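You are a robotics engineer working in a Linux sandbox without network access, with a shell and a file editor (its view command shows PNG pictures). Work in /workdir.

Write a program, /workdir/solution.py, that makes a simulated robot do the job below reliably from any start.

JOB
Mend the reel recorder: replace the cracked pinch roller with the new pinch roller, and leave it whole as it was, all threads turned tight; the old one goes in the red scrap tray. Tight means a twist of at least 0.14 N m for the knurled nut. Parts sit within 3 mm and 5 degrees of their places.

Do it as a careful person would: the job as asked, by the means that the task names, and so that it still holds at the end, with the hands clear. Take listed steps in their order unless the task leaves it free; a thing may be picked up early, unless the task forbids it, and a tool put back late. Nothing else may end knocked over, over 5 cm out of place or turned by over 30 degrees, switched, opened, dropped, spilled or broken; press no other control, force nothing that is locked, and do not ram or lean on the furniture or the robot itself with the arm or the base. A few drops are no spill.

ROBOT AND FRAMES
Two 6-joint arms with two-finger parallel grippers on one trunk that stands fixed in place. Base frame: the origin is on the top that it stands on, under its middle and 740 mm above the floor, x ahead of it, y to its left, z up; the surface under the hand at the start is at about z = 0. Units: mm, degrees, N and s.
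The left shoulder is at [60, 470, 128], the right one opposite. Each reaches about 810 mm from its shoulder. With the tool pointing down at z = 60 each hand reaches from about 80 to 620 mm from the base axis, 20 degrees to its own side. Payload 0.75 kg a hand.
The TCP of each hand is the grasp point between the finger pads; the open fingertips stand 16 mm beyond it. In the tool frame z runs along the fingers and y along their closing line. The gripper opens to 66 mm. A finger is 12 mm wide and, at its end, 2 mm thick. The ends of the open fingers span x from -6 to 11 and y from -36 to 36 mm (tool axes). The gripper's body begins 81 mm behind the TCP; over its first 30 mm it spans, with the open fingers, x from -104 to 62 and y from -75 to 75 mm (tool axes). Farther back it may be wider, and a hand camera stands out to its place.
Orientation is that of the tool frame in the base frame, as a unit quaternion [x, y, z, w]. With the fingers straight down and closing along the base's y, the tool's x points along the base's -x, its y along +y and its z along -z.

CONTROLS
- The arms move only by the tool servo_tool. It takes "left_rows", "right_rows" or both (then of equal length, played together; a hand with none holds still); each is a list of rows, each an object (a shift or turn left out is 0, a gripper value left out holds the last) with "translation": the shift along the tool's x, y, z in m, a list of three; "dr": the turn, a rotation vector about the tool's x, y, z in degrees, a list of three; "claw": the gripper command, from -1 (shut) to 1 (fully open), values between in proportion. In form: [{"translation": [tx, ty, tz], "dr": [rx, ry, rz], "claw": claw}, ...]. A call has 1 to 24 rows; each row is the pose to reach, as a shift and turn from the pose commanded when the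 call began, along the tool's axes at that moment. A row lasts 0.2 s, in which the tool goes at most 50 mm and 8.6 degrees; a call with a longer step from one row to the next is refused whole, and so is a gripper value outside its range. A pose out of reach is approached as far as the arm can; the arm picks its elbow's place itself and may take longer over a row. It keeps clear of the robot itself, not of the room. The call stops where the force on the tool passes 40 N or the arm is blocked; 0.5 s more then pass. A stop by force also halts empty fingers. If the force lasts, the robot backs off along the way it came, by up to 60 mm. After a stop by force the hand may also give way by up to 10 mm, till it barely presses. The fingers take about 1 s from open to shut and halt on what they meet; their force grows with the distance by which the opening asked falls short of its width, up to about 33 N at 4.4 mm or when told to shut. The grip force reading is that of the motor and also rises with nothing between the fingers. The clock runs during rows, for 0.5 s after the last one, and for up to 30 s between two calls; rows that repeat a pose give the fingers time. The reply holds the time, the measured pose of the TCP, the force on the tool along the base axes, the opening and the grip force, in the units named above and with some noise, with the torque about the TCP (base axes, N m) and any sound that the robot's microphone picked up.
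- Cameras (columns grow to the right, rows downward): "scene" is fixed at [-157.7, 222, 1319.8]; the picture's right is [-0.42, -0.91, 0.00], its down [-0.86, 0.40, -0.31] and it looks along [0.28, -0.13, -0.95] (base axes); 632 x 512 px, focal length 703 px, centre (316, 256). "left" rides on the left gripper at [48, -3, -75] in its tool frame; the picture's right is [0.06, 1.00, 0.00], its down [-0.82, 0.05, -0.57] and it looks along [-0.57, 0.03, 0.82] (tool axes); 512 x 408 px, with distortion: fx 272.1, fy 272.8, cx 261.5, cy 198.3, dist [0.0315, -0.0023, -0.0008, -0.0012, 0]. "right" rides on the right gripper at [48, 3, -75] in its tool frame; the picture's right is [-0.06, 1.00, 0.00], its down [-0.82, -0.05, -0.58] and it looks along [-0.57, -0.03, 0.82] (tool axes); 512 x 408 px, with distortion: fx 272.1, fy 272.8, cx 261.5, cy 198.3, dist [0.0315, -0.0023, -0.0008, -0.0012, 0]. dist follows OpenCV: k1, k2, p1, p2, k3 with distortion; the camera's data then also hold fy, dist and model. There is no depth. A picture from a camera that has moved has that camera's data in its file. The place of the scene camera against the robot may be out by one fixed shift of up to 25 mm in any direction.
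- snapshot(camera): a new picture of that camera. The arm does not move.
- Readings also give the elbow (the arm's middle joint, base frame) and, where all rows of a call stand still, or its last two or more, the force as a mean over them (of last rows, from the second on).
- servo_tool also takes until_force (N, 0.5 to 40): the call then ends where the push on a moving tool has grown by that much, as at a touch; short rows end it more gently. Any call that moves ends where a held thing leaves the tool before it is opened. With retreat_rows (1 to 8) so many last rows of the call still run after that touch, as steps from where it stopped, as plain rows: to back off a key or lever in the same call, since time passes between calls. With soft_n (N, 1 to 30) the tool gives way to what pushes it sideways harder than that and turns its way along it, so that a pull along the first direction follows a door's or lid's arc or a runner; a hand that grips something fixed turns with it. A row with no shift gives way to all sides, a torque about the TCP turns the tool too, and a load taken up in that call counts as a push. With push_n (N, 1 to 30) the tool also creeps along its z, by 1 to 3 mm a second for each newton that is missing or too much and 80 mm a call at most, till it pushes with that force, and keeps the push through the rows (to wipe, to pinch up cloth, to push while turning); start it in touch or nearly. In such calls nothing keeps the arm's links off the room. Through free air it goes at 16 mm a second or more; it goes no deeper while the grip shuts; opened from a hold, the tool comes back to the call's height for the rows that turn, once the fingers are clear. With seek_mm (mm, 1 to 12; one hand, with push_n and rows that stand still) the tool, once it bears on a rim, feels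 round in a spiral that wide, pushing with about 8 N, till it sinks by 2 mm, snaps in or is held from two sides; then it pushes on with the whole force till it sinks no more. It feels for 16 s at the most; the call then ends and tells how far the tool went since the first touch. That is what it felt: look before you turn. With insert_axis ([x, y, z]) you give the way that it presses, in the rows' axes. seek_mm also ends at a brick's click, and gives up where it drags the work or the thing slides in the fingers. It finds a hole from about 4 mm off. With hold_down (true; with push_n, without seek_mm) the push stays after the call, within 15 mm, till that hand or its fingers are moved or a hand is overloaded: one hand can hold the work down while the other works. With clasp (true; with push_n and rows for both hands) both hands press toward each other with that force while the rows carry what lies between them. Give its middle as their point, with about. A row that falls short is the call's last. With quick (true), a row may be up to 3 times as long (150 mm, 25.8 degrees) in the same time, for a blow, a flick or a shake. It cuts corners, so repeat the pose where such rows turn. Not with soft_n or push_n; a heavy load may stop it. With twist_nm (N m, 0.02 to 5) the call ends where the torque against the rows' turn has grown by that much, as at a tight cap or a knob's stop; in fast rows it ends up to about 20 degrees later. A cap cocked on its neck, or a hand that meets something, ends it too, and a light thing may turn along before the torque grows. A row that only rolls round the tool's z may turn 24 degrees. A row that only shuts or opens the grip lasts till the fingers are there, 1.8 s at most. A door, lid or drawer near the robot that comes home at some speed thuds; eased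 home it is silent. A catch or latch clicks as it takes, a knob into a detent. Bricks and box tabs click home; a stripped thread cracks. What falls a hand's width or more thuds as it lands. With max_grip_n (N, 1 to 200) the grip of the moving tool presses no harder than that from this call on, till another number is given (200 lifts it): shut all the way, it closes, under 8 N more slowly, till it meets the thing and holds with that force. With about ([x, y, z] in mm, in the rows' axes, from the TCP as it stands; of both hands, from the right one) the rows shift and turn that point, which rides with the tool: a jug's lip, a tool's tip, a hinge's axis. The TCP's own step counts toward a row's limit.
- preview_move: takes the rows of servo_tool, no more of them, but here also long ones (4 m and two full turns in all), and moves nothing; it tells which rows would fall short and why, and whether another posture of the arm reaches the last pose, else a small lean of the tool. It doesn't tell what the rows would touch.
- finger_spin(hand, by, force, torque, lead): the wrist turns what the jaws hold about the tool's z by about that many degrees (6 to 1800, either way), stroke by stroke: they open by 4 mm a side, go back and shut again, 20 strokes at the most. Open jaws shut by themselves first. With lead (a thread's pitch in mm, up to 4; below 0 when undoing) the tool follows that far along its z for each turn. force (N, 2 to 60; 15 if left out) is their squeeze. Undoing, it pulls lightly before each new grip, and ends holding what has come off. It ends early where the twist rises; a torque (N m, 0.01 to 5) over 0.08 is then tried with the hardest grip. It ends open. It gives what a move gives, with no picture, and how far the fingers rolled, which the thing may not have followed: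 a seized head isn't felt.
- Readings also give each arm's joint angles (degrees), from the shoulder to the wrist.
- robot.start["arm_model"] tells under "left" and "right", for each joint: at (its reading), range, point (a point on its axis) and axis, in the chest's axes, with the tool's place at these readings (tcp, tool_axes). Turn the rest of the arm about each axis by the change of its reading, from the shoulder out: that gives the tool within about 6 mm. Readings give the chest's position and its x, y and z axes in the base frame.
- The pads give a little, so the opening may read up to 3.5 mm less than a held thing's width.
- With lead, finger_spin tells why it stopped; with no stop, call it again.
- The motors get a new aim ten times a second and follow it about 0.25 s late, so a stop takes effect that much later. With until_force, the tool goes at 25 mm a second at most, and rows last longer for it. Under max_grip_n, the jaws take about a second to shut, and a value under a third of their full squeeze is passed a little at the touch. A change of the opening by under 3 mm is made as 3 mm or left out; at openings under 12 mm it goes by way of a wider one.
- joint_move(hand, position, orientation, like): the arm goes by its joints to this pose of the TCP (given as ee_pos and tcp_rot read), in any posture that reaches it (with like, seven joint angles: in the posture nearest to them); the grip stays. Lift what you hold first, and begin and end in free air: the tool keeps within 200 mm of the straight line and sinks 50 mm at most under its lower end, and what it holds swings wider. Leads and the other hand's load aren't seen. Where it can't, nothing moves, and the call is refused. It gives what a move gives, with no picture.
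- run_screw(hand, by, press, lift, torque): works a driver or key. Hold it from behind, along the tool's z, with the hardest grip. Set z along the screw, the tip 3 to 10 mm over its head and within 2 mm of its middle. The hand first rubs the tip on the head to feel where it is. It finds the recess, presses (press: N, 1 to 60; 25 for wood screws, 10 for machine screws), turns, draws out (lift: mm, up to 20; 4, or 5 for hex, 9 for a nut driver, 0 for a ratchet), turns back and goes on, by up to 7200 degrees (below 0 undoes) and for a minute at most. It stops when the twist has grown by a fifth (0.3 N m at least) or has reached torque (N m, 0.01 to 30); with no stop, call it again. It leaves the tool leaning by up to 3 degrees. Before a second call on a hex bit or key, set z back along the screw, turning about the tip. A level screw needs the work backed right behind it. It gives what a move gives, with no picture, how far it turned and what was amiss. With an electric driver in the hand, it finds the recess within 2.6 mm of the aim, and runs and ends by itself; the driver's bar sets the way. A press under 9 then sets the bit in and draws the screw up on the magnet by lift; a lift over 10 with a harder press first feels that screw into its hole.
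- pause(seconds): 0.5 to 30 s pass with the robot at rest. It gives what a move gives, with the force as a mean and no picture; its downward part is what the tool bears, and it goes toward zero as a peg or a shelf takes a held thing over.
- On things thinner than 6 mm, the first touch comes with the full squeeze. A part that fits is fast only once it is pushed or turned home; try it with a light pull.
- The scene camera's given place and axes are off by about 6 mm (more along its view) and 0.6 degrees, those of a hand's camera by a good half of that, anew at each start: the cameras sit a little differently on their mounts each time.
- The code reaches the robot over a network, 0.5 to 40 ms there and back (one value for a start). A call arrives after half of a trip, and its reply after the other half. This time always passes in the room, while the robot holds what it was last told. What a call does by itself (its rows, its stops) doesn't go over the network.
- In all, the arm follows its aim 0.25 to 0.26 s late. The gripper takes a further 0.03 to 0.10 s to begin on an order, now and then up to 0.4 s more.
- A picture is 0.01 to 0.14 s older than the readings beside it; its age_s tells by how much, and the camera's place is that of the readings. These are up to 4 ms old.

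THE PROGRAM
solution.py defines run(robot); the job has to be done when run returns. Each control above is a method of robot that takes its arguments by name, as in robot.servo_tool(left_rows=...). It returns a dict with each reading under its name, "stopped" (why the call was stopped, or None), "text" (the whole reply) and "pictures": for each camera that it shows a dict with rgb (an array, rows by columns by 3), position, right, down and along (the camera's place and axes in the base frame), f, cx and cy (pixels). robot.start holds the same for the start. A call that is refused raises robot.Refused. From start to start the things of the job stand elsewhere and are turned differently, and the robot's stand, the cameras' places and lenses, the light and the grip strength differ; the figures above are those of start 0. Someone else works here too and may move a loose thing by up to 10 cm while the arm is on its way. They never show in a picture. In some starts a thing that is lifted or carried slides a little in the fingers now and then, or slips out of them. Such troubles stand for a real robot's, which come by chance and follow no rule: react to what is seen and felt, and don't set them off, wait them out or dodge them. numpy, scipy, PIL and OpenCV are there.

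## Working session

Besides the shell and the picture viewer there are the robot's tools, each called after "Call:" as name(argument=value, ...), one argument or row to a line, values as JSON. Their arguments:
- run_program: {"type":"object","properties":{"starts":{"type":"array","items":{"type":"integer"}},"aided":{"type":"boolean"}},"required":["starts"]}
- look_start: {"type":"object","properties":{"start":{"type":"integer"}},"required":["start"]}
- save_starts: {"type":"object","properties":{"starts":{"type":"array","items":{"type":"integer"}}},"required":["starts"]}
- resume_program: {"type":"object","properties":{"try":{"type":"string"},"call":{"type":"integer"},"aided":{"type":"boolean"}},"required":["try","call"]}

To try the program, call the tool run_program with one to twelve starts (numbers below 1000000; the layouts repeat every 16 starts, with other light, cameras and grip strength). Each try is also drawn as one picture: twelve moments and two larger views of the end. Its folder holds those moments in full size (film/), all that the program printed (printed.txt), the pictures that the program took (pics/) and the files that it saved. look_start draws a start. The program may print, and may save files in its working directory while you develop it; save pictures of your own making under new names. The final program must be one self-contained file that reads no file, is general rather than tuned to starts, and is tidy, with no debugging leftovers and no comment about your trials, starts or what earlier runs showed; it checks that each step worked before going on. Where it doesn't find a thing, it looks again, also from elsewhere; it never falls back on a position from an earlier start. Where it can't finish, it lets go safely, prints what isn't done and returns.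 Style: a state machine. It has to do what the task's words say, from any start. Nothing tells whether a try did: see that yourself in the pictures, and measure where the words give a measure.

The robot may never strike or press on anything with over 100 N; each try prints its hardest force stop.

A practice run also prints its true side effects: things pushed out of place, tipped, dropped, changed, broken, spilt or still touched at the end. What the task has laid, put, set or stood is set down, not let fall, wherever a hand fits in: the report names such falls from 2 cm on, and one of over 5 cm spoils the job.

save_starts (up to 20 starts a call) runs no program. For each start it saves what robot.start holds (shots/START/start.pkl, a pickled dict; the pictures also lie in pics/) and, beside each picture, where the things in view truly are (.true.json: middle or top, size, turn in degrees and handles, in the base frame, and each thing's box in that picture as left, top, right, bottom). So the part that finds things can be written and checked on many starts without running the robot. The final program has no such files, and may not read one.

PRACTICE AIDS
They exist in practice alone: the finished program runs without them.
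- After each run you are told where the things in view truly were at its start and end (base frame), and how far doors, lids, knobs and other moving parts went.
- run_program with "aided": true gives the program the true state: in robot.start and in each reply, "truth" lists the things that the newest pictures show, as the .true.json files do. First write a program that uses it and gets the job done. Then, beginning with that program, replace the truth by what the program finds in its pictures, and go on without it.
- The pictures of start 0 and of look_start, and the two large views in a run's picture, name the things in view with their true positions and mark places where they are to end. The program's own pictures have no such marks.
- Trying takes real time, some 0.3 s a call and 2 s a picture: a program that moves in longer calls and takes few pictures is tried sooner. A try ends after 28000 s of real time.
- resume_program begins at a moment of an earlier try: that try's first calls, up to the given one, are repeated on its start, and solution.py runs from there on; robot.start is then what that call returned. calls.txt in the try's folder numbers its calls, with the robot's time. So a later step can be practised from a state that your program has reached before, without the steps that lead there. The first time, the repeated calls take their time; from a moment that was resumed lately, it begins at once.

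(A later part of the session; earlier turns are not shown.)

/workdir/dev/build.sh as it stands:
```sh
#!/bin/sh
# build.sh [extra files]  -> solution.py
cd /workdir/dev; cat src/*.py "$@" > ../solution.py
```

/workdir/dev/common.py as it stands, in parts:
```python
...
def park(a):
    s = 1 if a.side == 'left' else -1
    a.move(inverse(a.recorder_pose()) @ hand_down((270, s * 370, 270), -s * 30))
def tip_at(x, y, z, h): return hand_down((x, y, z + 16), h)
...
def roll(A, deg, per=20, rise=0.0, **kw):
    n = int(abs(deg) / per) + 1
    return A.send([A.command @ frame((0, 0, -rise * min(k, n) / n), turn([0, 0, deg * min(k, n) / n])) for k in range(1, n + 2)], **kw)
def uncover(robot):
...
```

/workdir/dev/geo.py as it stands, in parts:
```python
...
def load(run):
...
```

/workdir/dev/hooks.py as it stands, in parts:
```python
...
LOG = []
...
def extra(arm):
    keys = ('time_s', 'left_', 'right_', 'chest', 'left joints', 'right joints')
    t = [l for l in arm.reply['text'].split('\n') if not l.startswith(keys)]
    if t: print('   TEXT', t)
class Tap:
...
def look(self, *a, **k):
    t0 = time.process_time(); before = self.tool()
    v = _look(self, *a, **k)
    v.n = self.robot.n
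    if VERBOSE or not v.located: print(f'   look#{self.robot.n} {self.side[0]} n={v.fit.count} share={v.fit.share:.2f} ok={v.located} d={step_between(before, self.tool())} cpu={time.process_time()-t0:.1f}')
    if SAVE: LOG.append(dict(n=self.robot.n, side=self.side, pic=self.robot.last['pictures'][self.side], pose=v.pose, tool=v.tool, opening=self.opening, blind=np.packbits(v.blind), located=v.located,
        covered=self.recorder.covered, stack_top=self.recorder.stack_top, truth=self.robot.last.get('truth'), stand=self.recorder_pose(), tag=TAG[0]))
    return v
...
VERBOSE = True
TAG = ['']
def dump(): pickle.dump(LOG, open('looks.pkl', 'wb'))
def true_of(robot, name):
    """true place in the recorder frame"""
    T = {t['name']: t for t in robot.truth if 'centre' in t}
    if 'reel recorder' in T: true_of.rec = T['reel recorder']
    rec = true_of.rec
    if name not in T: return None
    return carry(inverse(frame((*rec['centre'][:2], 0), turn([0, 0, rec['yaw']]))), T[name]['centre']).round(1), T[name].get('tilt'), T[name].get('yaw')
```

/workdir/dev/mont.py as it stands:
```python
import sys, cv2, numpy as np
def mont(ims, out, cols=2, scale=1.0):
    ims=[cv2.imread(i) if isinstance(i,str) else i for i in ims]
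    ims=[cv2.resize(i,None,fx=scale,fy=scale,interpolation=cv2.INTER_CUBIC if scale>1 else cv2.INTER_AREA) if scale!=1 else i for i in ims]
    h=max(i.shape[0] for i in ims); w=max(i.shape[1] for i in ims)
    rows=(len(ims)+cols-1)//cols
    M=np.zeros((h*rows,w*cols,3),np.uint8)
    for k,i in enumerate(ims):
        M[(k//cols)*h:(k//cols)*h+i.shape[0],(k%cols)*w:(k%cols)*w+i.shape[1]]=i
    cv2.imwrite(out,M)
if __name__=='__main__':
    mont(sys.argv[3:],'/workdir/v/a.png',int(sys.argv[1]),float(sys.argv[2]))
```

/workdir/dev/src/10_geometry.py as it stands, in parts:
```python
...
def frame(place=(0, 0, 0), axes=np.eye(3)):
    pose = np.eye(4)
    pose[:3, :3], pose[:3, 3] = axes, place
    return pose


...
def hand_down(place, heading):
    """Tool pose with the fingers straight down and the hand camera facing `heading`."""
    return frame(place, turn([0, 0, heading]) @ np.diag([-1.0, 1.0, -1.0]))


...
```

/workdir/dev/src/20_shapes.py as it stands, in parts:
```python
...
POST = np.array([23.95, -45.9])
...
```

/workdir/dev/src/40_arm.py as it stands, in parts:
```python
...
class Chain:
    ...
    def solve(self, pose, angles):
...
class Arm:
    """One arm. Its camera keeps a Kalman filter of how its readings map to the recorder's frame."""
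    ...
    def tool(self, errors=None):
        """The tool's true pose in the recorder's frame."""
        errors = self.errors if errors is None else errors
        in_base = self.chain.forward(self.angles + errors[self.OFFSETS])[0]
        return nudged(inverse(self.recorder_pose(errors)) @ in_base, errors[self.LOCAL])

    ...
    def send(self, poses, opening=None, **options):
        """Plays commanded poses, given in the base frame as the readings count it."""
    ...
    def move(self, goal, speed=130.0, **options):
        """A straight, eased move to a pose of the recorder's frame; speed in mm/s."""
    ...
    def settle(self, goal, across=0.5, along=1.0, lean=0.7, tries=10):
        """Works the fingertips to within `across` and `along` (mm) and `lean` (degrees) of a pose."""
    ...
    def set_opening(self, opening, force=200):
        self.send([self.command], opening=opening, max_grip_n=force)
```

View /workdir/v/a.png

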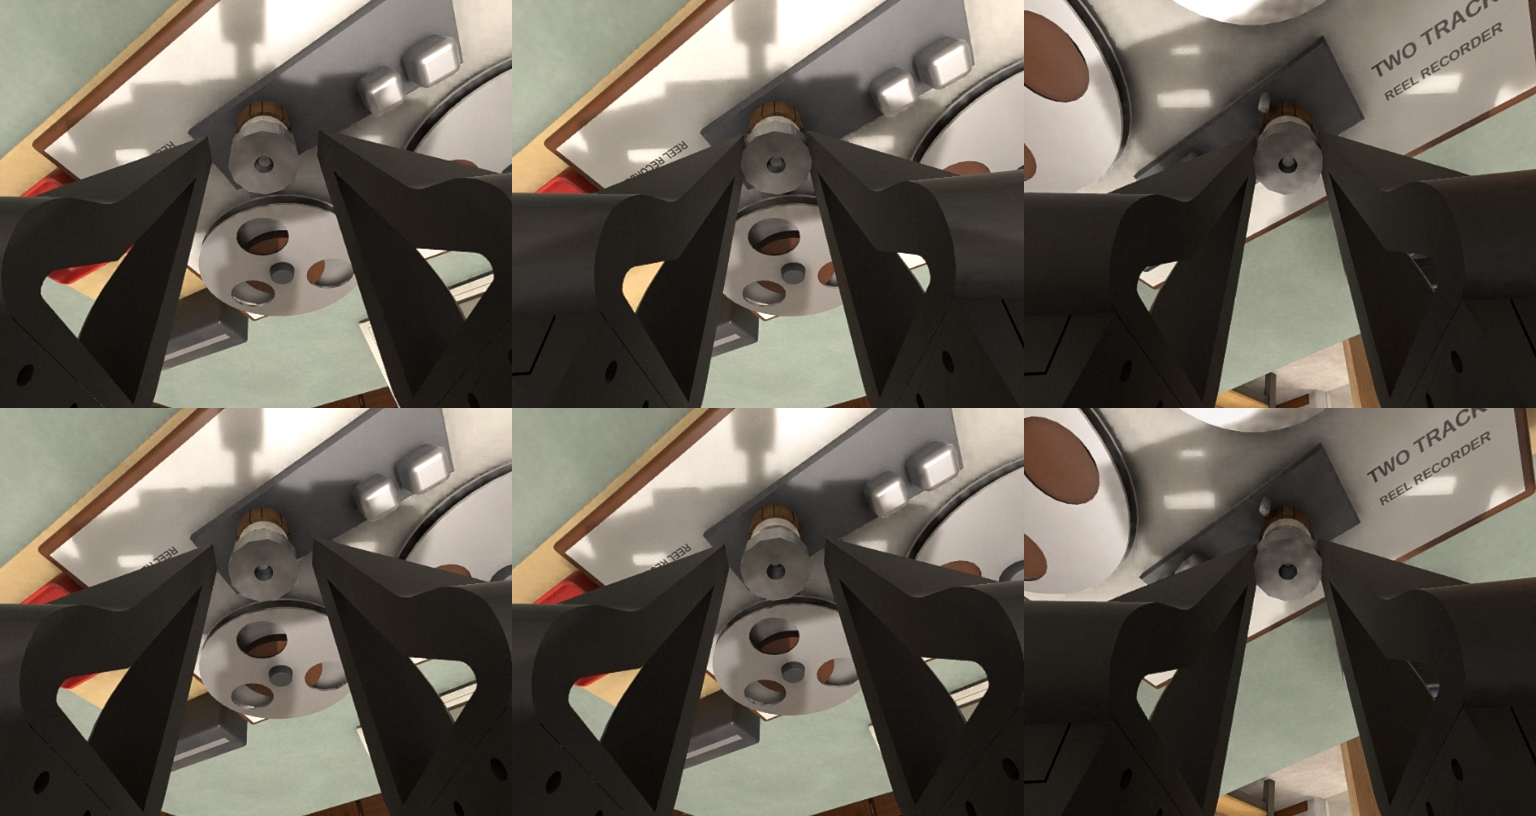

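```bash
cd /workdir/dev
cat > e10.py <<'EOF'
def go(A, x, y, z, h, speed=130, settle=None):
    g = tip_at(x, y, z, h); A.move(g, speed)
    if settle: A.settle(g, *settle)
def run(robot):
    global VERBOSE; VERBOSE = False
    robot = Tap(robot)
    try:
        rec, L, R = uncover(robot); A = R
        def rep(tag, name, A=R):
            TAG[0] = tag; A.look(); t = A.tool() @ frame((0, 0, 16))
            print(robot.n, tag, 'tz %.2f' % A.reply[A.side + '_wrist_torque'][2], 'tip', t[:3, 3].round(1), 'open', A.opening, true_of(robot, name), A.reply['stopped'] or ''); extra(A)
        A.set_opening(40)
        go(A, *POST, 112, 60, 40); go(A, *POST, 97, 60, 30, (.5, 1, .7))
        for k in range(20):
            A.set_opening(0); roll(A, -180, rise=0.5)
            if k >= 9:
                c = A.command; z = A.tool()[2, 3]
                A.send([c @ frame((0, 0, -8))] * 2); rep('pull%d' % k, 'knurled nut')
                if A.tool()[2, 3] - z > 2.5: break
                A.send([c] * 2)
            A.set_opening(36); roll(A, 180)
        go(A, *POST, 125, 240, 30); rec.stack_top = 96; rep('nut up', 'knurled nut')
        go(A, *POST, 135, 150); go(A, 185, 45, 135, 180); go(A, 185, 45, 22, 180, 100, (1, 1, 1)); rep('nut low', 'knurled nut'); go(A, 185, 45, 13, 180, 20, (1, 1, 1)); rep('nut down', 'knurled nut')
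        A.set_opening(45); go(A, 185, 45, 40, 180, 60); rep('nut lies', 'knurled nut'); go(A, 185, 45, 135, 180); rep('nut lies', 'knurled nut')
        go(A, *POST, 135, 90); rep('washer', 'dust washer'); go(A, *POST, 105, 90, 60); rep('washer', 'dust washer'); go(A, *POST, 88.5, 90, 30, (.5, .7, .7))
        A.set_opening(0, 15); rep('washer grip', 'dust washer')
        go(A, *POST, 100, 90, 20); rep('washer up', 'dust washer'); go(A, *POST, 125, 90, 30); rep('washer up', 'dust washer')
        go(A, 250, 45, 135, 180); go(A, 250, 45, 22, 180, 100, (1, 1, 1)); go(A, 250, 45, 13.5, 180, 20, (1, 1, 1)); rep('washer down', 'dust washer')
        A.set_opening(45); go(A, 250, 45, 40, 180, 60); rep('washer lies', 'dust washer'); go(A, 250, 45, 135, 180); rep('washer lies', 'dust washer')
        name = 'cracked pinch roller'
        go(A, *POST, 135, 90); rep('old', name); go(A, *POST, 105, 90, 60); rep('old', name); go(A, *POST, 76, 90, 30, (.5, .7, .7))
        A.set_opening(0, 20); rep('old grip', name)
        go(A, *POST, 90, 90, 20); rep('old up', name); go(A, *POST, 125, 90, 30); rep('old up', name)
        go(A, 220, -42, 135, 90); go(A, 220, -42, 28, 90, 100, (1, 1, 1)); go(A, 220, -42, 18, 90, 20, (1, 1, 1)); rep('old down', name)
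        A.set_opening(40); go(A, 220, -42, 50, 90, 60); rep('old lies', name); go(A, 220, -42, 135, 90); rep('old lies', name)
        A.set_opening(66)
        for (x, y, z, h) in [(24, -46, 135, 90), (24, -46, 110, 90), (24, -30, 110, 90), (10, -46, 110, 180), (24, -46, 100, 135)]:
            go(A, x, y, z, h); rep('post', name)
        go(A, 50, -46, 200, 135); park(A); A = L; name = 'new pinch roller'
        for (x, y, z, h) in [(-60, -10, 250, 0), (-50, -50, 210, 45), (0, -60, 190, 90), (-20, -43, 180, 0)]:
            A.move(hand_down((x, y, z), h)); A.look()
        go(A, -190, -57, 135, 0); rep('new', name, A); go(A, -190, -57, 50, 0); rep('new', name, A); A.set_opening(45); go(A, -190, -57, 14, 0, 40, (.5, .7, .7)); rep('new', name, A)
        A.set_opening(0, 20); rep('new grip', name, A)
        go(A, -190, -57, 135, 0); rep('new up', name, A); go(A, *POST, 135, 90); go(A, *POST, 112, 90, 40, (.4, 1, .7)); rep('new over', name, A)
        for z in (107, 103, 98, 90, 82, 76, 73):
            go(A, *POST, z, 90, 20); rep('new in', name, A)
        A.set_opening(40); go(A, *POST, 120, 90, 40); rep('new on', name, A)
    finally: dump()
EOF
./build.sh hooks.py common.py e10.py
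```

```text
(no output)
```

Call:
run_program(
  starts=[0],
  aided=true,
)

```text
start 0: the program ran to its end; ended at 312 s after 234 calls; force stops 1, the hardest at 40 N; side effects: none; picture: runs/013_start0/film.png
truly, at the start (base frame, mm): reel recorder middle [207.0, 6.0, 58.0], turned -98.0 degrees; new pinch roller middle [177.0, 202.0, 19.0], turned -98.0 degrees; head cover middle [165.0, 12.0, 90.0], turned -98.0 degrees; red scrap tray top [135.0, -206.0, 16.0], turned -98.0 degrees; recorder leaflet middle [553.0, 101.0, 133.0], turned -90.0 degrees; recorder project board middle [225.0, 4.0, 6.0], turned -98.0 degrees; red scrap tray middle [135.0, -206.0, 22.0], turned -98.0 degrees
truly, at the end (base frame, mm): reel recorder middle [208.0, 7.0, 58.0], turned -98.0 degrees; new pinch roller middle [159.0, -10.0, 81.0], turned -15.0 degrees; dust washer middle [218.0, -244.0, 16.0], turned -23.0 degrees; knurled nut middle [228.0, -180.0, 18.0], turned 106.0 degrees; head cover middle [290.0, -221.0, 36.0], turned -98.0 degrees; cracked pinch roller middle [136.0, -204.0, 23.0], turned -98.0 degrees; red scrap tray top [136.0, -205.0, 16.0], turned -98.0 degrees; recorder project board middle [226.0, 4.0, 6.0], turned -98.0 degrees; red scrap tray middle [136.0, -205.0, 22.0], turned -98.0 degrees; recorder leaflet middle [553.0, 101.0, 133.0], turned -90.0 degrees
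he hardest at 40 N']
196 new tz -0.01 tip [-188.3  -56.3  138.7] open 65.9 (array([-189.9,  -57. ,   19. ]), 0, -98.0) 
   TEXT ['stops so far: 1, the hardest at 40 N']
198 new tz -0.01 tip [-190.4  -56.7   52.2] open 65.9 (array([-189.9,  -57. ,   19. ]), 0, -98.0) 
   TEXT ['stops so far: 1, the hardest at 40 N']
   look#203 l n=16 share=1.00 ok=False d=[ 0.06 -0.16 -0.09 -0.01  0.02 -0.05] cpu=0.1
203 new tz 0.00 tip [-189.5  -57.2   13.4] open 45.0 (array([-189.9,  -57. ,   19. ]), 0, -98.0) 
   TEXT ['stops so far: 1, the hardest at 40 N']
   look#205 l n=15 share=1.00 ok=False d=[ 0.01 -0.01 -0.01 -0.    0.   -0.  ] cpu=0.1
205 new grip tz -0.02 tip [-189.5  -57.    13.5] open 23.2 (array([-189.9,  -57. ,   19. ]), 0, -98.0) 
   TEXT ['stops so far: 1, the hardest at 40 N']
207 new up tz 0.03 tip [-189.2  -56.2  134.4] open 23.2 (array([-188.9,  -56.8,  139. ]), 0, -98.0) 
   TEXT ['stops so far: 1, the hardest at 40 N']
217 new over tz -0.02 tip [ 23.3 -45.3 111.5] open 23.2 (array([ 23.5, -45.2, 116. ]), 0, -8.0) 
   TEXT ['stops so far: 1, the hardest at 40 N']
219 new in tz -0.03 tip [ 24.  -46.7 107.1] open 23.2 (array([ 23.7, -46.2, 112. ]), 1, -8.0) 
   TEXT ['stops so far: 1, the hardest at 40 N']
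221 new in tz 0.01 tip [ 23.9 -46.  105. ] open 23.2 (array([ 23.5, -45.2, 110. ]), 1, -8.0) 
   TEXT ['stops so far: 1, the hardest at 40 N']
223 new in tz 0.01 tip [ 24.  -46.9  96.8] open 23.2 (array([ 23.7, -46.2, 102. ]), 1, -8.0) 
   TEXT ['stops so far: 1, the hardest at 40 N']
225 new in tz 0.00 tip [ 24.2 -46.1  89.9] open 23.0 (array([ 23.7, -46.2,  94. ]), 1, -16.0) 
   TEXT ['stops so far: 1, the hardest at 40 N']
   look#227 l n=72 share=0.46 ok=False d=[ 0.02 -0.06  0.   -0.01 -0.   -0.01] cpu=0.1
227 new in tz -0.05 tip [ 23.9 -46.5  80.8] open 23.0 (array([ 23.7, -46.2,  85. ]), 2, -16.0) 
   TEXT ['stops so far: 1, the hardest at 40 N']
   look#229 l n=70 share=0.47 ok=False d=[ 0.01 -0.04  0.   -0.   -0.   -0.  ] cpu=0.1
229 new in tz 0.04 tip [ 24.3 -46.5  76.3] open 23.0 (array([ 23.7, -46.2,  81. ]), 2, -16.0) 
   TEXT ['stops so far: 1, the hardest at 40 N']
   look#231 l n=69 share=0.46 ok=False d=[ 0.01 -0.02  0.   -0.   -0.   -0.  ] cpu=0.1
231 new in tz -0.05 tip [ 24.5 -46.4  76.3] open 23.0 (array([ 23.7, -46.2,  81. ]), 1, -16.0) 
   TEXT ['stops so far: 1, the hardest at 40 N']
234 new on tz 0.02 tip [ 23.6 -45.9 114.8] open 39.9 (array([ 23.7, -46.2,  81. ]), 0, -15.0) 
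   TEXT ['stops so far: 1, the hardest at 40 N']
```

```bash
cd /workdir/runs/013_start0; grep -v 'stops so far: 1, the hardest at 40 N.\]' printed.txt | head -48 | cut -c1-220; cd ../../dev; cat > lk.py <<'EOF'
"""lk.py RUN COLS SCALE n1 n2 ... : montage of logged looks"""
import sys, pickle, cv2, numpy as np
from mont import mont
log = {l['n']: l for l in pickle.load(open('/workdir/runs/%s/looks.pkl' % sys.argv[1], 'rb'))}
ims = []
for n in sys.argv[4:]:
    l = log[int(n)]; im = np.ascontiguousarray(l['pic']['rgb'][..., ::-1])
    cv2.putText(im, '%s %s' % (n, l['tag']), (4, 14), 0, .5, (0, 255, 255), 1); ims.append(im)
mont(ims, '/workdir/v/a.png', int(sys.argv[2]), float(sys.argv[3]))
EOF
```

```text
[32.7]  r tip [214.6 109.   34.5] ypr [179.7  -0.3   0.4] open 44.1 32.9 F [0.7, 0.5, 20.4] 
73 pull9 tz -0.03 tip [ 24.6 -45.2 104.9] open 22.0 (array([ 24.6, -46. , 106. ]), 0, -108.0) 
80 pull10 tz -0.06 tip [ 24.7 -45.1 105.1] open 22.2 (array([ 24.6, -46. , 107. ]), 0, 72.0) 
87 pull11 tz -0.05 tip [ 24.2 -45.9 105.6] open 22.2 (array([ 24.6, -46. , 107. ]), 0, -108.0) 
94 pull12 tz 0.00 tip [ 25.  -45.5 107.7] open 22.2 (array([ 24.8, -47. , 109. ]), 1, 72.0) 
101 pull13 tz -0.04 tip [ 25.4 -45.1 111. ] open 22.2 (array([ 24.8, -47. , 110. ]), 1, 167.0) 
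103 nut up tz -0.01 tip [ 24.7 -46.5 118.9] open 22.2 (array([ 23.9, -48.1, 118. ]), 1, 168.0) 
   look#107 r n=20 share=1.00 ok=False d=[-0.74 -0.35  0.21 -0.02 -0.01 -0.05] cpu=0.0
107 nut low tz 0.02 tip [183.6  44.1  22.9] open 22.0 (array([182.4,  45.8,  22. ]), 1, 106.0) 
   look#119 r n=14 share=1.00 ok=False d=[-0. -0.  0. -0. -0. -0.] cpu=0.0
119 nut down tz 0.03 tip [183.4  44.7  17.2] open 22.0 (array([182.4,  45.8,  18. ]), 0, 106.0) 
122 nut lies tz -0.04 tip [185.   47.1  39.7] open 45.0 (array([182.4,  45.8,  18. ]), 0, 106.0) 
124 nut lies tz 0.05 tip [185.8  44.  134.1] open 45.0 (array([182.4,  45.8,  18. ]), 0, 106.0) 
126 washer tz 0.06 tip [ 23.3 -44.  129.8] open 45.0 (array([ 23.7, -46.2,  91. ]), 0, -98.0) 
128 washer tz 0.06 tip [ 23.8 -45.2 102.1] open 45.0 (array([ 23.7, -46.2,  91. ]), 0, -98.0) 
133 washer grip tz 0.00 tip [ 24.1 -46.2  88.9] open 20.3 (array([ 23.7, -46.2,  91. ]), 0, -98.0) 
135 washer up tz 0.03 tip [ 24.1 -46.7  95.9] open 20.1 (array([ 23.8, -47.1,  98. ]), 0, -98.0) 
137 washer up tz 0.03 tip [ 24.3 -46.7 121.9] open 20.1 (array([ 23.8, -47.1, 124. ]), 0, -98.0) 
   look#142 r n=0 share=0.00 ok=False d=[-0.66 -0.56  0.15  0.1   0.01 -0.04] cpu=0.1
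142 washer down tz 0.02 tip [248.6  44.2  14. ] open 19.2 (array([247.2,  44.8,  16. ]), 0, -23.0) 
145 washer lies tz 0.03 tip [248.7  45.2  42.8] open 45.2 (array([247.2,  44.8,  16. ]), 0, -23.0) 
147 washer lies tz 0.03 tip [251.2  44.7 137.1] open 45.2 (array([247.2,  44.8,  16. ]), 0, -23.0) 
149 old tz 0.03 tip [ 23.8 -44.8 130.6] open 45.2 (array([ 23.7, -46.2,  81. ]), 0, -98.0) 
151 old tz 0.03 tip [ 23.4 -46.7 103.9] open 45.2 (array([ 23.7, -46.2,  81. ]), 0, -98.0) 
159 old grip tz 0.04 tip [ 23.9 -45.5  76.1] open 23.2 (array([ 23.7, -46.2,  81. ]), 0, -98.0) 
161 old up tz 0.01 tip [ 24.  -46.3  83.6] open 23.2 (array([ 23.8, -47.1,  88. ]), 1, -98.0) 
163 old up tz -0.01 tip [ 23.3 -47.  122.4] open 23.2 (array([ 22.8, -47.3, 127. ]), 0, -98.0) 
   look#168 r n=0 share=0.00 ok=False d=[-0.41 -0.39  0.16  0.08  0.   -0.01] cpu=0.1
168 old down tz 0.04 tip [219.5 -42.6  18.8] open 23.2 (array([219. , -41.9,  23. ]), 0, -98.0) 
   look#171 r n=0 share=0.00 ok=False d=[-0.02 -0.02  0.01  0.    0.   -0.  ] cpu=0.1
171 old lies tz 0.00 tip [219.9 -42.1  51.3] open 40.1 (array([219. , -41.9,  23. ]), 0, -98.0) 
   look#173 r n=24 share=0.96 ok=False d=[-0.03 -0.03  0.01  0.01  0.   -0.  ] cpu=0.0
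173 old lies tz 0.00 tip [220.3 -42.3 137.1] open 40.1 (array([219. , -41.9,  23. ]), 0, -98.0) 
176 post tz 0.01 tip [ 25.3 -47.8 130.9] open 65.9 (array([219. , -41.9,  23. ]), 0, -98.0) 
178 post tz 0.00 tip [ 24.4 -47.8 107.3] open 65.9 None 
180 post tz -0.04 tip [ 23.3 -31.4 111.1] open 65.9 None 
182 post tz -0.06 tip [ 10.  -45.6 107.5] open 65.9 None 
184 post tz 0.00 tip [ 24.2 -45.5  94.8] open 65.9 None 
196 new tz -0.01 tip [-188.3  -56.3  138.7] open 65.9 (array([-189.9,  -57. ,   19. ]), 0, -98.0) 
198 new tz -0.01 tip [-190.4  -56.7   52.2] open 65.9 (array([-189.9,  -57. ,   19. ]), 0, -98.0) 
   look#203 l n=16 share=1.00 ok=False d=[ 0.06 -0.16 -0.09 -0.01  0.02 -0.05] cpu=0.1
203 new tz 0.00 tip [-189.5  -57.2   13.4] open 45.0 (array([-189.9,  -57. ,   19. ]), 0, -98.0) 
   look#205 l n=15 share=1.00 ok=False d=[ 0.01 -0.01 -0.01 -0.    0.   -0.  ] cpu=0.1
205 new grip tz -0.02 tip [-189.5  -57.    13.5] open 23.2 (array([-189.9,  -57. ,   19. ]), 0, -98.0) 
207 new up tz 0.03 tip [-189.2  -56.2  134.4] open 23.2 (array([-188.9,  -56.8,  139. ]), 0, -98.0) 
217 new over tz -0.02 tip [ 23.3 -45.3 111.5] open 23.2 (array([ 23.5, -45.2, 116. ]), 0, -8.0) 
219 new in tz -0.03 tip [ 24.  -46.7 107.1] open 23.2 (array([ 23.7, -46.2, 112. ]), 1, -8.0) 
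221 new in tz 0.01 tip [ 23.9 -46.  105. ] open 23.2 (array([ 23.5, -45.2, 110. ]), 1, -8.0) 
```

```bash
cd /workdir/dev; python lk.py 013_start0 4 0.8 94 101 103 107 122 124 126 128 133 137 145 147 149 151 163 171
```

```text
(no output)
```

View /workdir/v/a.png

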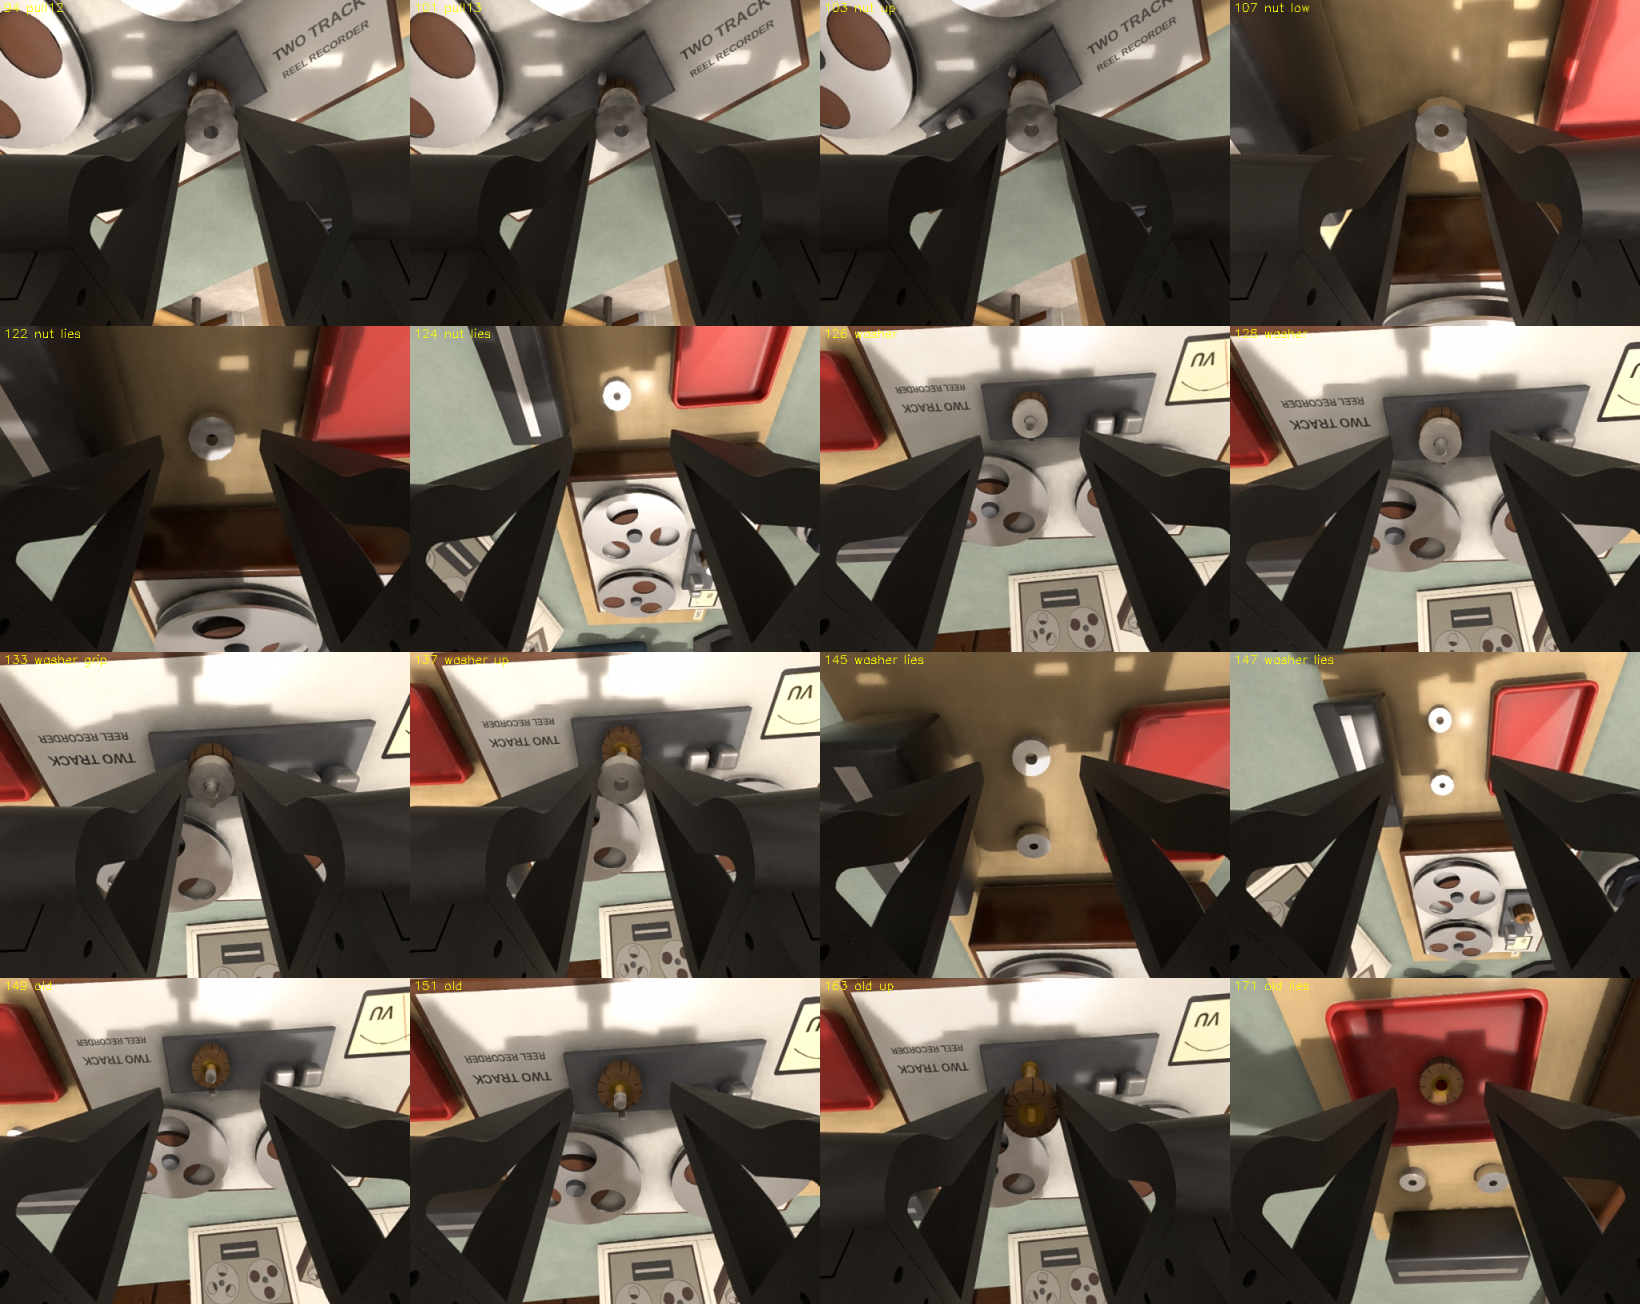

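```bash
cd /workdir/dev; cat > crop.py <<'EOF'
"""crop.py RUN COLS SCALE x0 y0 w h n1 n2 ..."""
import sys, pickle, cv2, numpy as np
from mont import mont
log = {l['n']: l for l in pickle.load(open('/workdir/runs/%s/looks.pkl' % sys.argv[1], 'rb'))}
x0, y0, w, h = map(int, sys.argv[4:8]); s = float(sys.argv[3])
ims = []
for n in sys.argv[8:]:
    l = log[int(n)]; im = cv2.resize(np.ascontiguousarray(l['pic']['rgb'][y0:y0 + h, x0:x0 + w, ::-1]), None, fx=s, fy=s, interpolation=cv2.INTER_CUBIC)
    cv2.putText(im, '%s %s' % (n, l['tag']), (4, 14), 0, .5, (0, 255, 255), 1); ims.append(im)
mont(ims, '/workdir/v/a.png', int(sys.argv[2]), 1)
EOF
python crop.py 013_start0 4 3 195 70 140 140 178 182 184 198 205 217 219 234 103 133 137 163
```

```text
(no output)
```

View /workdir/v/a.png

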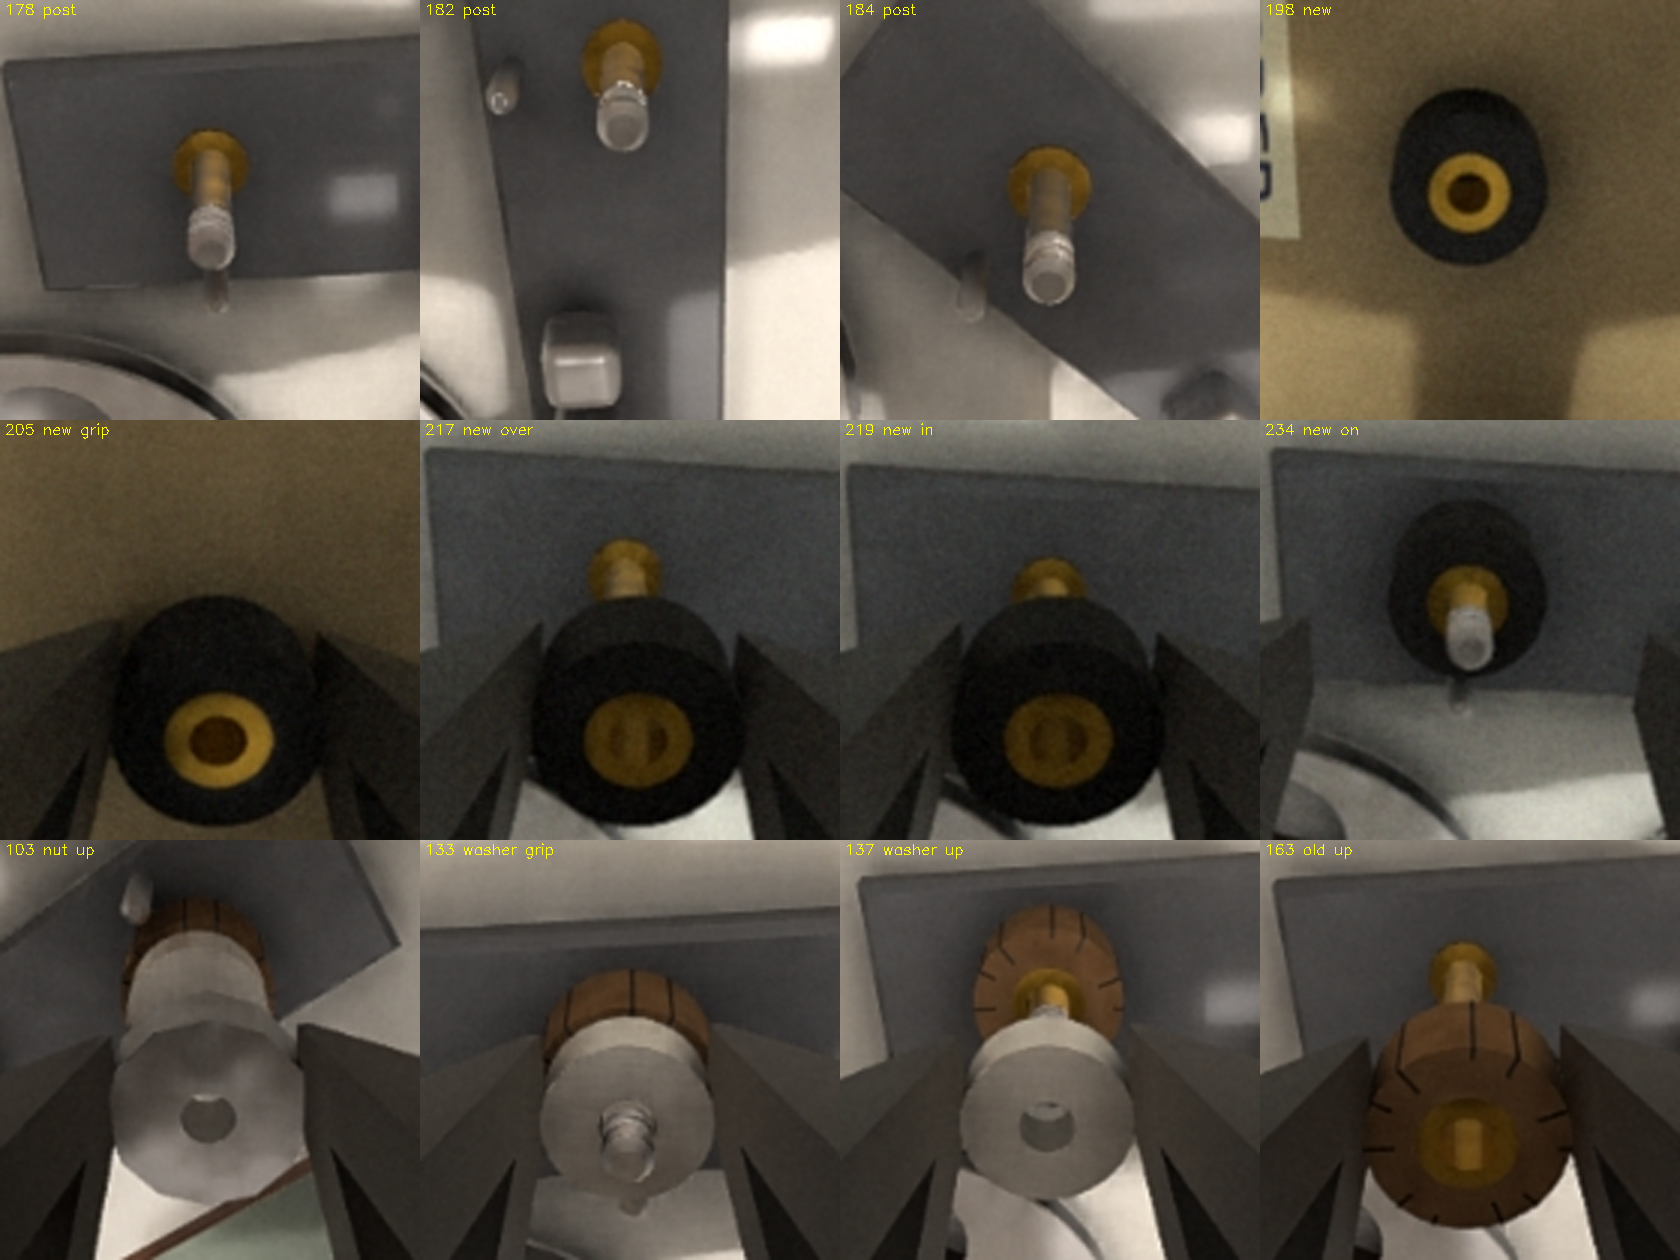

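```bash
cd /workdir/dev
cat >> hooks.py <<'EOF'
MOVES = []
_follow = Arm.follow
def follow(self, path, free=True, **k):
    before = self.angles
    ok = _follow(self, path, free, **k)
    MOVES.append(dict(n=self.robot.n, side=self.side, before=before, path=np.array(path), after=self.angles, cmd=self.chain.solve(self.command, self.angles), free=free, ok=ok, opening=self.opening,
                      F=self.reply[self.side + '_wrist_force'], T=self.reply[self.side + '_wrist_torque'], pose=self.reading))
    return ok
Arm.follow = follow
CK = {}
def plain(o):
    if isinstance(o, (Arm, Recorder, Chain, Friction)) or type(o).__name__ in ('Job', 'Part', 'Cover', 'Disc'): return True
def ckpt(robot, objs):
    import io
    class P(pickle.Pickler):
        def persistent_id(s, o):
            if o is robot: return 'robot'
            if isinstance(o, type) and globals().get(o.__name__) is o and o.__module__ == Arm.__module__: return o.__name__
    f = io.BytesIO(); P(f).dump(objs); CK[robot.n] = f.getvalue()
def restore(robot, run, n):
    import io
    class U(pickle.Unpickler):
        def persistent_load(s, k): return robot if k == 'robot' else globals()[k]
    robot.n = n
    return U(io.BytesIO(pickle.load(open('/workdir/runs/%s/ckpt.pkl' % run, 'rb'))[n])).load()
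def dump():
    pickle.dump(LOG, open('looks.pkl', 'wb')); pickle.dump(MOVES, open('moves.pkl', 'wb')); pickle.dump(CK, open('ckpt.pkl', 'wb'))
EOF
sed -i "s/keys = ('time_s',/keys = ('stops so far', 'time_s',/" hooks.py
cat >> common.py <<'EOF'
def go(A, x, y, z, h, speed=130, settle=None, **k):
    g = tip_at(x, y, z, h); A.move(g, speed, **k)
    if settle: A.settle(g, *settle)
def report(robot, A, tag, name):
    TAG[0] = tag; A.look(); t = A.tool() @ frame((0, 0, 16))
    print(robot.n, tag, 'tz %.2f' % A.reply[A.side + '_wrist_torque'][2], 'Fz', A.reply[A.side + '_wrist_force'][2], 'tip', t[:3, 3].round(1), 'open', A.opening, true_of(robot, name), A.reply['stopped'] or ''); extra(A)
EOF
cat > e11.py <<'EOF'
def run(robot):
    global VERBOSE; VERBOSE = False
    robot = Tap(robot)
    try:
        rec, L, R = uncover(robot); A = R
        rep = lambda tag, name, A=R: report(robot, A, tag, name)
        A.set_opening(40)
        go(A, *POST, 112, 60, 40); go(A, *POST, 97, 60, 30, (.5, 1, .7))
        for k in range(20):
            A.set_opening(0); roll(A, -180, rise=0.5)
            if k >= 11:
                c = A.command; z = A.tool()[2, 3]
                A.send([c @ frame((0, 0, -12))] * 2); rep('pull%d' % k, 'knurled nut')
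                if A.tool()[2, 3] - z > 2.5: break
                A.send([c] * 2)
            A.set_opening(36); roll(A, 180); A.settle(tip_at(*POST, 97.3 + k / 2, 60), 1, 1, 1)
        go(A, *POST, 125, 240, 30); rec.stack_top = 96; rep('nut up', 'knurled nut')
        go(A, *POST, 135, 150); go(A, 185, 45, 135, 180); go(A, 185, 45, 22, 180, 100, (1, 1, 1)); go(A, 185, 45, 14, 180, 20); rep('nut down', 'knurled nut')
        A.set_opening(45); go(A, 185, 45, 135, 180)
        go(A, *POST, 135, 90); rep('washer', 'dust washer'); go(A, *POST, 105, 90, 60); go(A, *POST, 88.5, 90, 30, (.5, .7, .7))
        A.set_opening(0, 15); go(A, *POST, 125, 90, 30)
        go(A, 250, 45, 135, 180); go(A, 250, 45, 22, 180, 100, (1, 1, 1)); go(A, 250, 45, 13.5, 180, 20); rep('washer down', 'dust washer')
        A.set_opening(45); go(A, 250, 45, 135, 180)
        name = 'cracked pinch roller'
        go(A, *POST, 135, 90); rep('old', name); go(A, *POST, 105, 90, 60); go(A, *POST, 76, 90, 30, (.5, .7, .7))
        A.set_opening(0, 20); go(A, *POST, 125, 90, 30)
        go(A, 220, -42, 135, 90); go(A, 220, -42, 28, 90, 100, (1, 1, 1)); go(A, 220, -42, 18, 90, 20); rep('old down', name)
        A.set_opening(40); go(A, 220, -42, 135, 90); rep('old lies', name)
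        park(A); A = L; name = 'new pinch roller'
        for (x, y, z, h) in [(-60, -10, 250, 0), (-50, -50, 210, 45), (0, -60, 190, 90), (-20, -43, 180, 0)]:
            A.move(hand_down((x, y, z), h)); A.look()
        go(A, -190, -57, 135, 0); rep('new', name, A); go(A, -190, -57, 50, 0); A.set_opening(45); go(A, -190, -57, 14, 0, 40, (.5, .7, .7))
        A.set_opening(0, 20)
        go(A, -190, -57, 135, 0); go(A, *POST, 135, 90); A.look(); go(A, *POST, 112, 90, 40, (.4, 1, .7)); rep('new over', name, A)
        go(A, *POST, 75, 90, 20, free=False); rep('new in', name, A)
        A.set_opening(40); go(A, *POST, 135, 90, 40); rep('new on', name, A); park(A); A = R
        name = 'dust washer'
        go(A, 250, 45, 135, 180); go(A, 250, 45, 45, 180); rep('washer', name); p = true_of(robot, name)[0]
        go(A, p[0], p[1], 13.5, 180, 30, (.5, .7, .7)); A.set_opening(0, 20); go(A, p[0], p[1], 135, 180); go(A, *POST, 135, 90); A.look(); go(A, *POST, 112, 90, 40, (.4, 1, .7)); rep('washer over', name)
        go(A, *POST, 88, 90, 20, free=False); rep('washer in', name)
        A.set_opening(45); go(A, *POST, 135, 90, 40); rep('washer on', name)
        name = 'knurled nut'
        go(A, 185, 45, 135, 180); go(A, 185, 45, 45, 180); rep('nut', name); p = true_of(robot, name)[0]
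        go(A, p[0], p[1], 13.5, 180, 30, (.5, .7, .7)); A.set_opening(0); go(A, p[0], p[1], 135, 180); go(A, *POST, 135, 240); A.look(); go(A, *POST, 112, 240, 40, (.4, 1, .7)); rep('nut over', name)
        ckpt(robot, (rec, L, R)); print('ckpt', robot.n)
        go(A, *POST, 101, 240, 20, free=False); rep('nut in', name)
        for k in range(16):
            roll(A, 180, rise=-0.5, twist_nm=0.2); rep('turn%d' % k, name)
            if A.reply['stopped']: break
            A.set_opening(36); roll(A, -180); rep('back', name); A.set_opening(0)
    finally: dump()
EOF
./build.sh hooks.py common.py e11.py
```

```text
(no output)
```

Call:
run_program(
  starts=[0],
  aided=true,
)

```text
start 0: the program ran to its end; ended at 428 s after 300 calls; force stops 0; side effects: tr washer is still touched; tr nut is still touched; picture: runs/014_start0/film.png
truly, at the start (base frame, mm): reel recorder middle [207.0, 6.0, 58.0], turned -98.0 degrees; new pinch roller middle [177.0, 202.0, 19.0], turned -98.0 degrees; head cover middle [165.0, 12.0, 90.0], turned -98.0 degrees; red scrap tray top [135.0, -206.0, 16.0], turned -98.0 degrees; recorder leaflet middle [553.0, 101.0, 133.0], turned -90.0 degrees; recorder project board middle [225.0, 4.0, 6.0], turned -98.0 degrees; red scrap tray middle [135.0, -206.0, 22.0], turned -98.0 degrees
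truly, at the end (base frame, mm): reel recorder middle [206.0, 4.0, 58.0], turned -97.0 degrees; new pinch roller middle [157.0, -13.0, 81.0], turned -18.0 degrees; dust washer middle [157.0, -13.0, 91.0], turned -12.0 degrees; knurled nut middle [158.0, -14.0, 103.0], turned 51.0 degrees; head cover middle [288.0, -221.0, 36.0], turned -98.0 degrees; cracked pinch roller middle [136.0, -209.0, 23.0], turned -98.0 degrees; red scrap tray top [135.0, -206.0, 16.0], turned -98.0 degrees; recorder project board middle [225.0, 3.0, 6.0], turned -98.0 degrees; red scrap tray middle [135.0, -206.0, 22.0], turned -98.0 degrees; orange t-shirt middle [420.0, 544.0, 39.0], its own corners (two of the hem, then the upper outer ends) [[415.0, 463.0, 6.0], [397.0, 539.0, 5.0], [518.0, 560.0, 5.0], [347.0, 483.0, 7.0]], the middle of its top edge [473.0, 636.0, 6.0], 17% lying open; wash tub middle [430.0, 535.0, 43.0], turned -90.0 degrees; recorder leaflet middle [553.0, 101.0, 133.0], turned -90.0 degrees
11. ]), 1, -77.0) 
217 washer in tz -0.01 Fz 22.1 tip [ 23.5 -45.5  95.1] open 18.8 (array([ 23.7, -45.4,  99. ]), 1, -77.0) 
220 washer on tz 0.02 Fz -6.3 tip [ 23.1 -45.9 127.7] open 44.6 (array([ 23.8, -46.4,  91. ]), 0, -76.0) 
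223 nut tz 0.05 Fz 5.1 tip [185.8  44.1  47.4] open 44.6 (array([186.3,  42. ,  18. ]), 0, 14.0) 
248 nut over tz -0.01 Fz 2.5 tip [ 24.4 -45.8 112.9] open 22.0 (array([ 23. , -47.6, 116. ]), 1, 75.0) 
ckpt 248
250 nut in tz 0.08 Fz 16.8 tip [ 24.2 -45.5 103.8] open 22.0 (array([ 23.8, -46.4, 107. ]), 0, 75.0) 
252 turn0 tz 0.06 Fz 17.4 tip [ 23.7 -46.  103.6] open 22.0 (array([ 23.8, -46.4, 107. ]), 0, -105.0) 
255 back tz -0.05 Fz 0.4 tip [ 25.5 -45.5  96.7] open 36.1 (array([ 23.8, -46.4, 107. ]), 0, -105.0) 
258 turn1 tz 0.08 Fz 6.0 tip [ 23.2 -46.4  96.6] open 22.0 (array([ 23.8, -46.4, 106. ]), 0, 75.0) 
261 back tz -0.05 Fz -0.2 tip [ 24.9 -45.9  95.2] open 36.1 (array([ 23.8, -46.4, 106. ]), 0, 74.0) 
264 turn2 tz 0.07 Fz 2.4 tip [ 23.6 -45.8  95. ] open 22.0 (array([ 23.8, -46.4, 106. ]), 0, -106.0) 
267 back tz -0.04 Fz -0.7 tip [ 25.5 -45.3  94.2] open 36.1 (array([ 23.8, -46.4, 106. ]), 0, -106.0) 
270 turn3 tz 0.05 Fz -0.5 tip [ 23.4 -46.2  94.1] open 22.0 (array([ 23.8, -46.4, 105. ]), 0, 75.0) 
273 back tz -0.02 Fz -1.9 tip [ 25.4 -45.6  93.3] open 36.1 (array([ 23.8, -46.4, 105. ]), 0, 75.0) 
276 turn4 tz 0.11 Fz 2.5 tip [ 23.4 -46.1  93.3] open 22.0 (array([ 23.8, -46.4, 105. ]), 0, -105.0) 
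279 back tz -0.07 Fz -0.3 tip [ 25.5 -45.8  92.2] open 36.1 (array([ 23.8, -46.4, 105. ]), 0, -105.0) 
282 turn5 tz 0.03 Fz 0.6 tip [ 23.5 -46.1  92.2] open 22.0 (array([ 23.8, -46.4, 104. ]), 0, 75.0) 
285 back tz -0.07 Fz 1.0 tip [ 25.  -45.6  91.4] open 36.1 (array([ 23.8, -46.4, 104. ]), 0, 75.0) 
288 turn6 tz 0.08 Fz 1.1 tip [ 23.7 -45.7  90.1] open 20.7 (array([ 23.7, -45.4, 104. ]), 0, -105.0) 
291 back tz 0.00 Fz 0.4 tip [ 24.7 -45.7  89.4] open 35.7 (array([ 23.7, -45.4, 104. ]), 0, -105.0) 
294 turn7 tz 0.04 Fz 0.6 tip [ 23.7 -46.   88.9] open 20.7 (array([ 23.7, -45.4, 103. ]), 0, 75.0) 
297 back tz -0.03 Fz 2.1 tip [ 24.5 -45.5  88.4] open 35.7 (array([ 23.7, -45.4, 103. ]), 0, 75.0) 
300 turn8 tz -0.04 Fz 5.3 tip [ 23.3 -46.4  88.7] open 20.9 (array([ 23.7, -45.4, 103. ]), 0, 51.0) stopped in row 4 (right hand): the torque grew by the amount asked; the commanded pose is now the measured one
   TEXT ['stopped in row 4 (right hand): the torque grew by the amount asked; the commanded pose is now the measured one']
```

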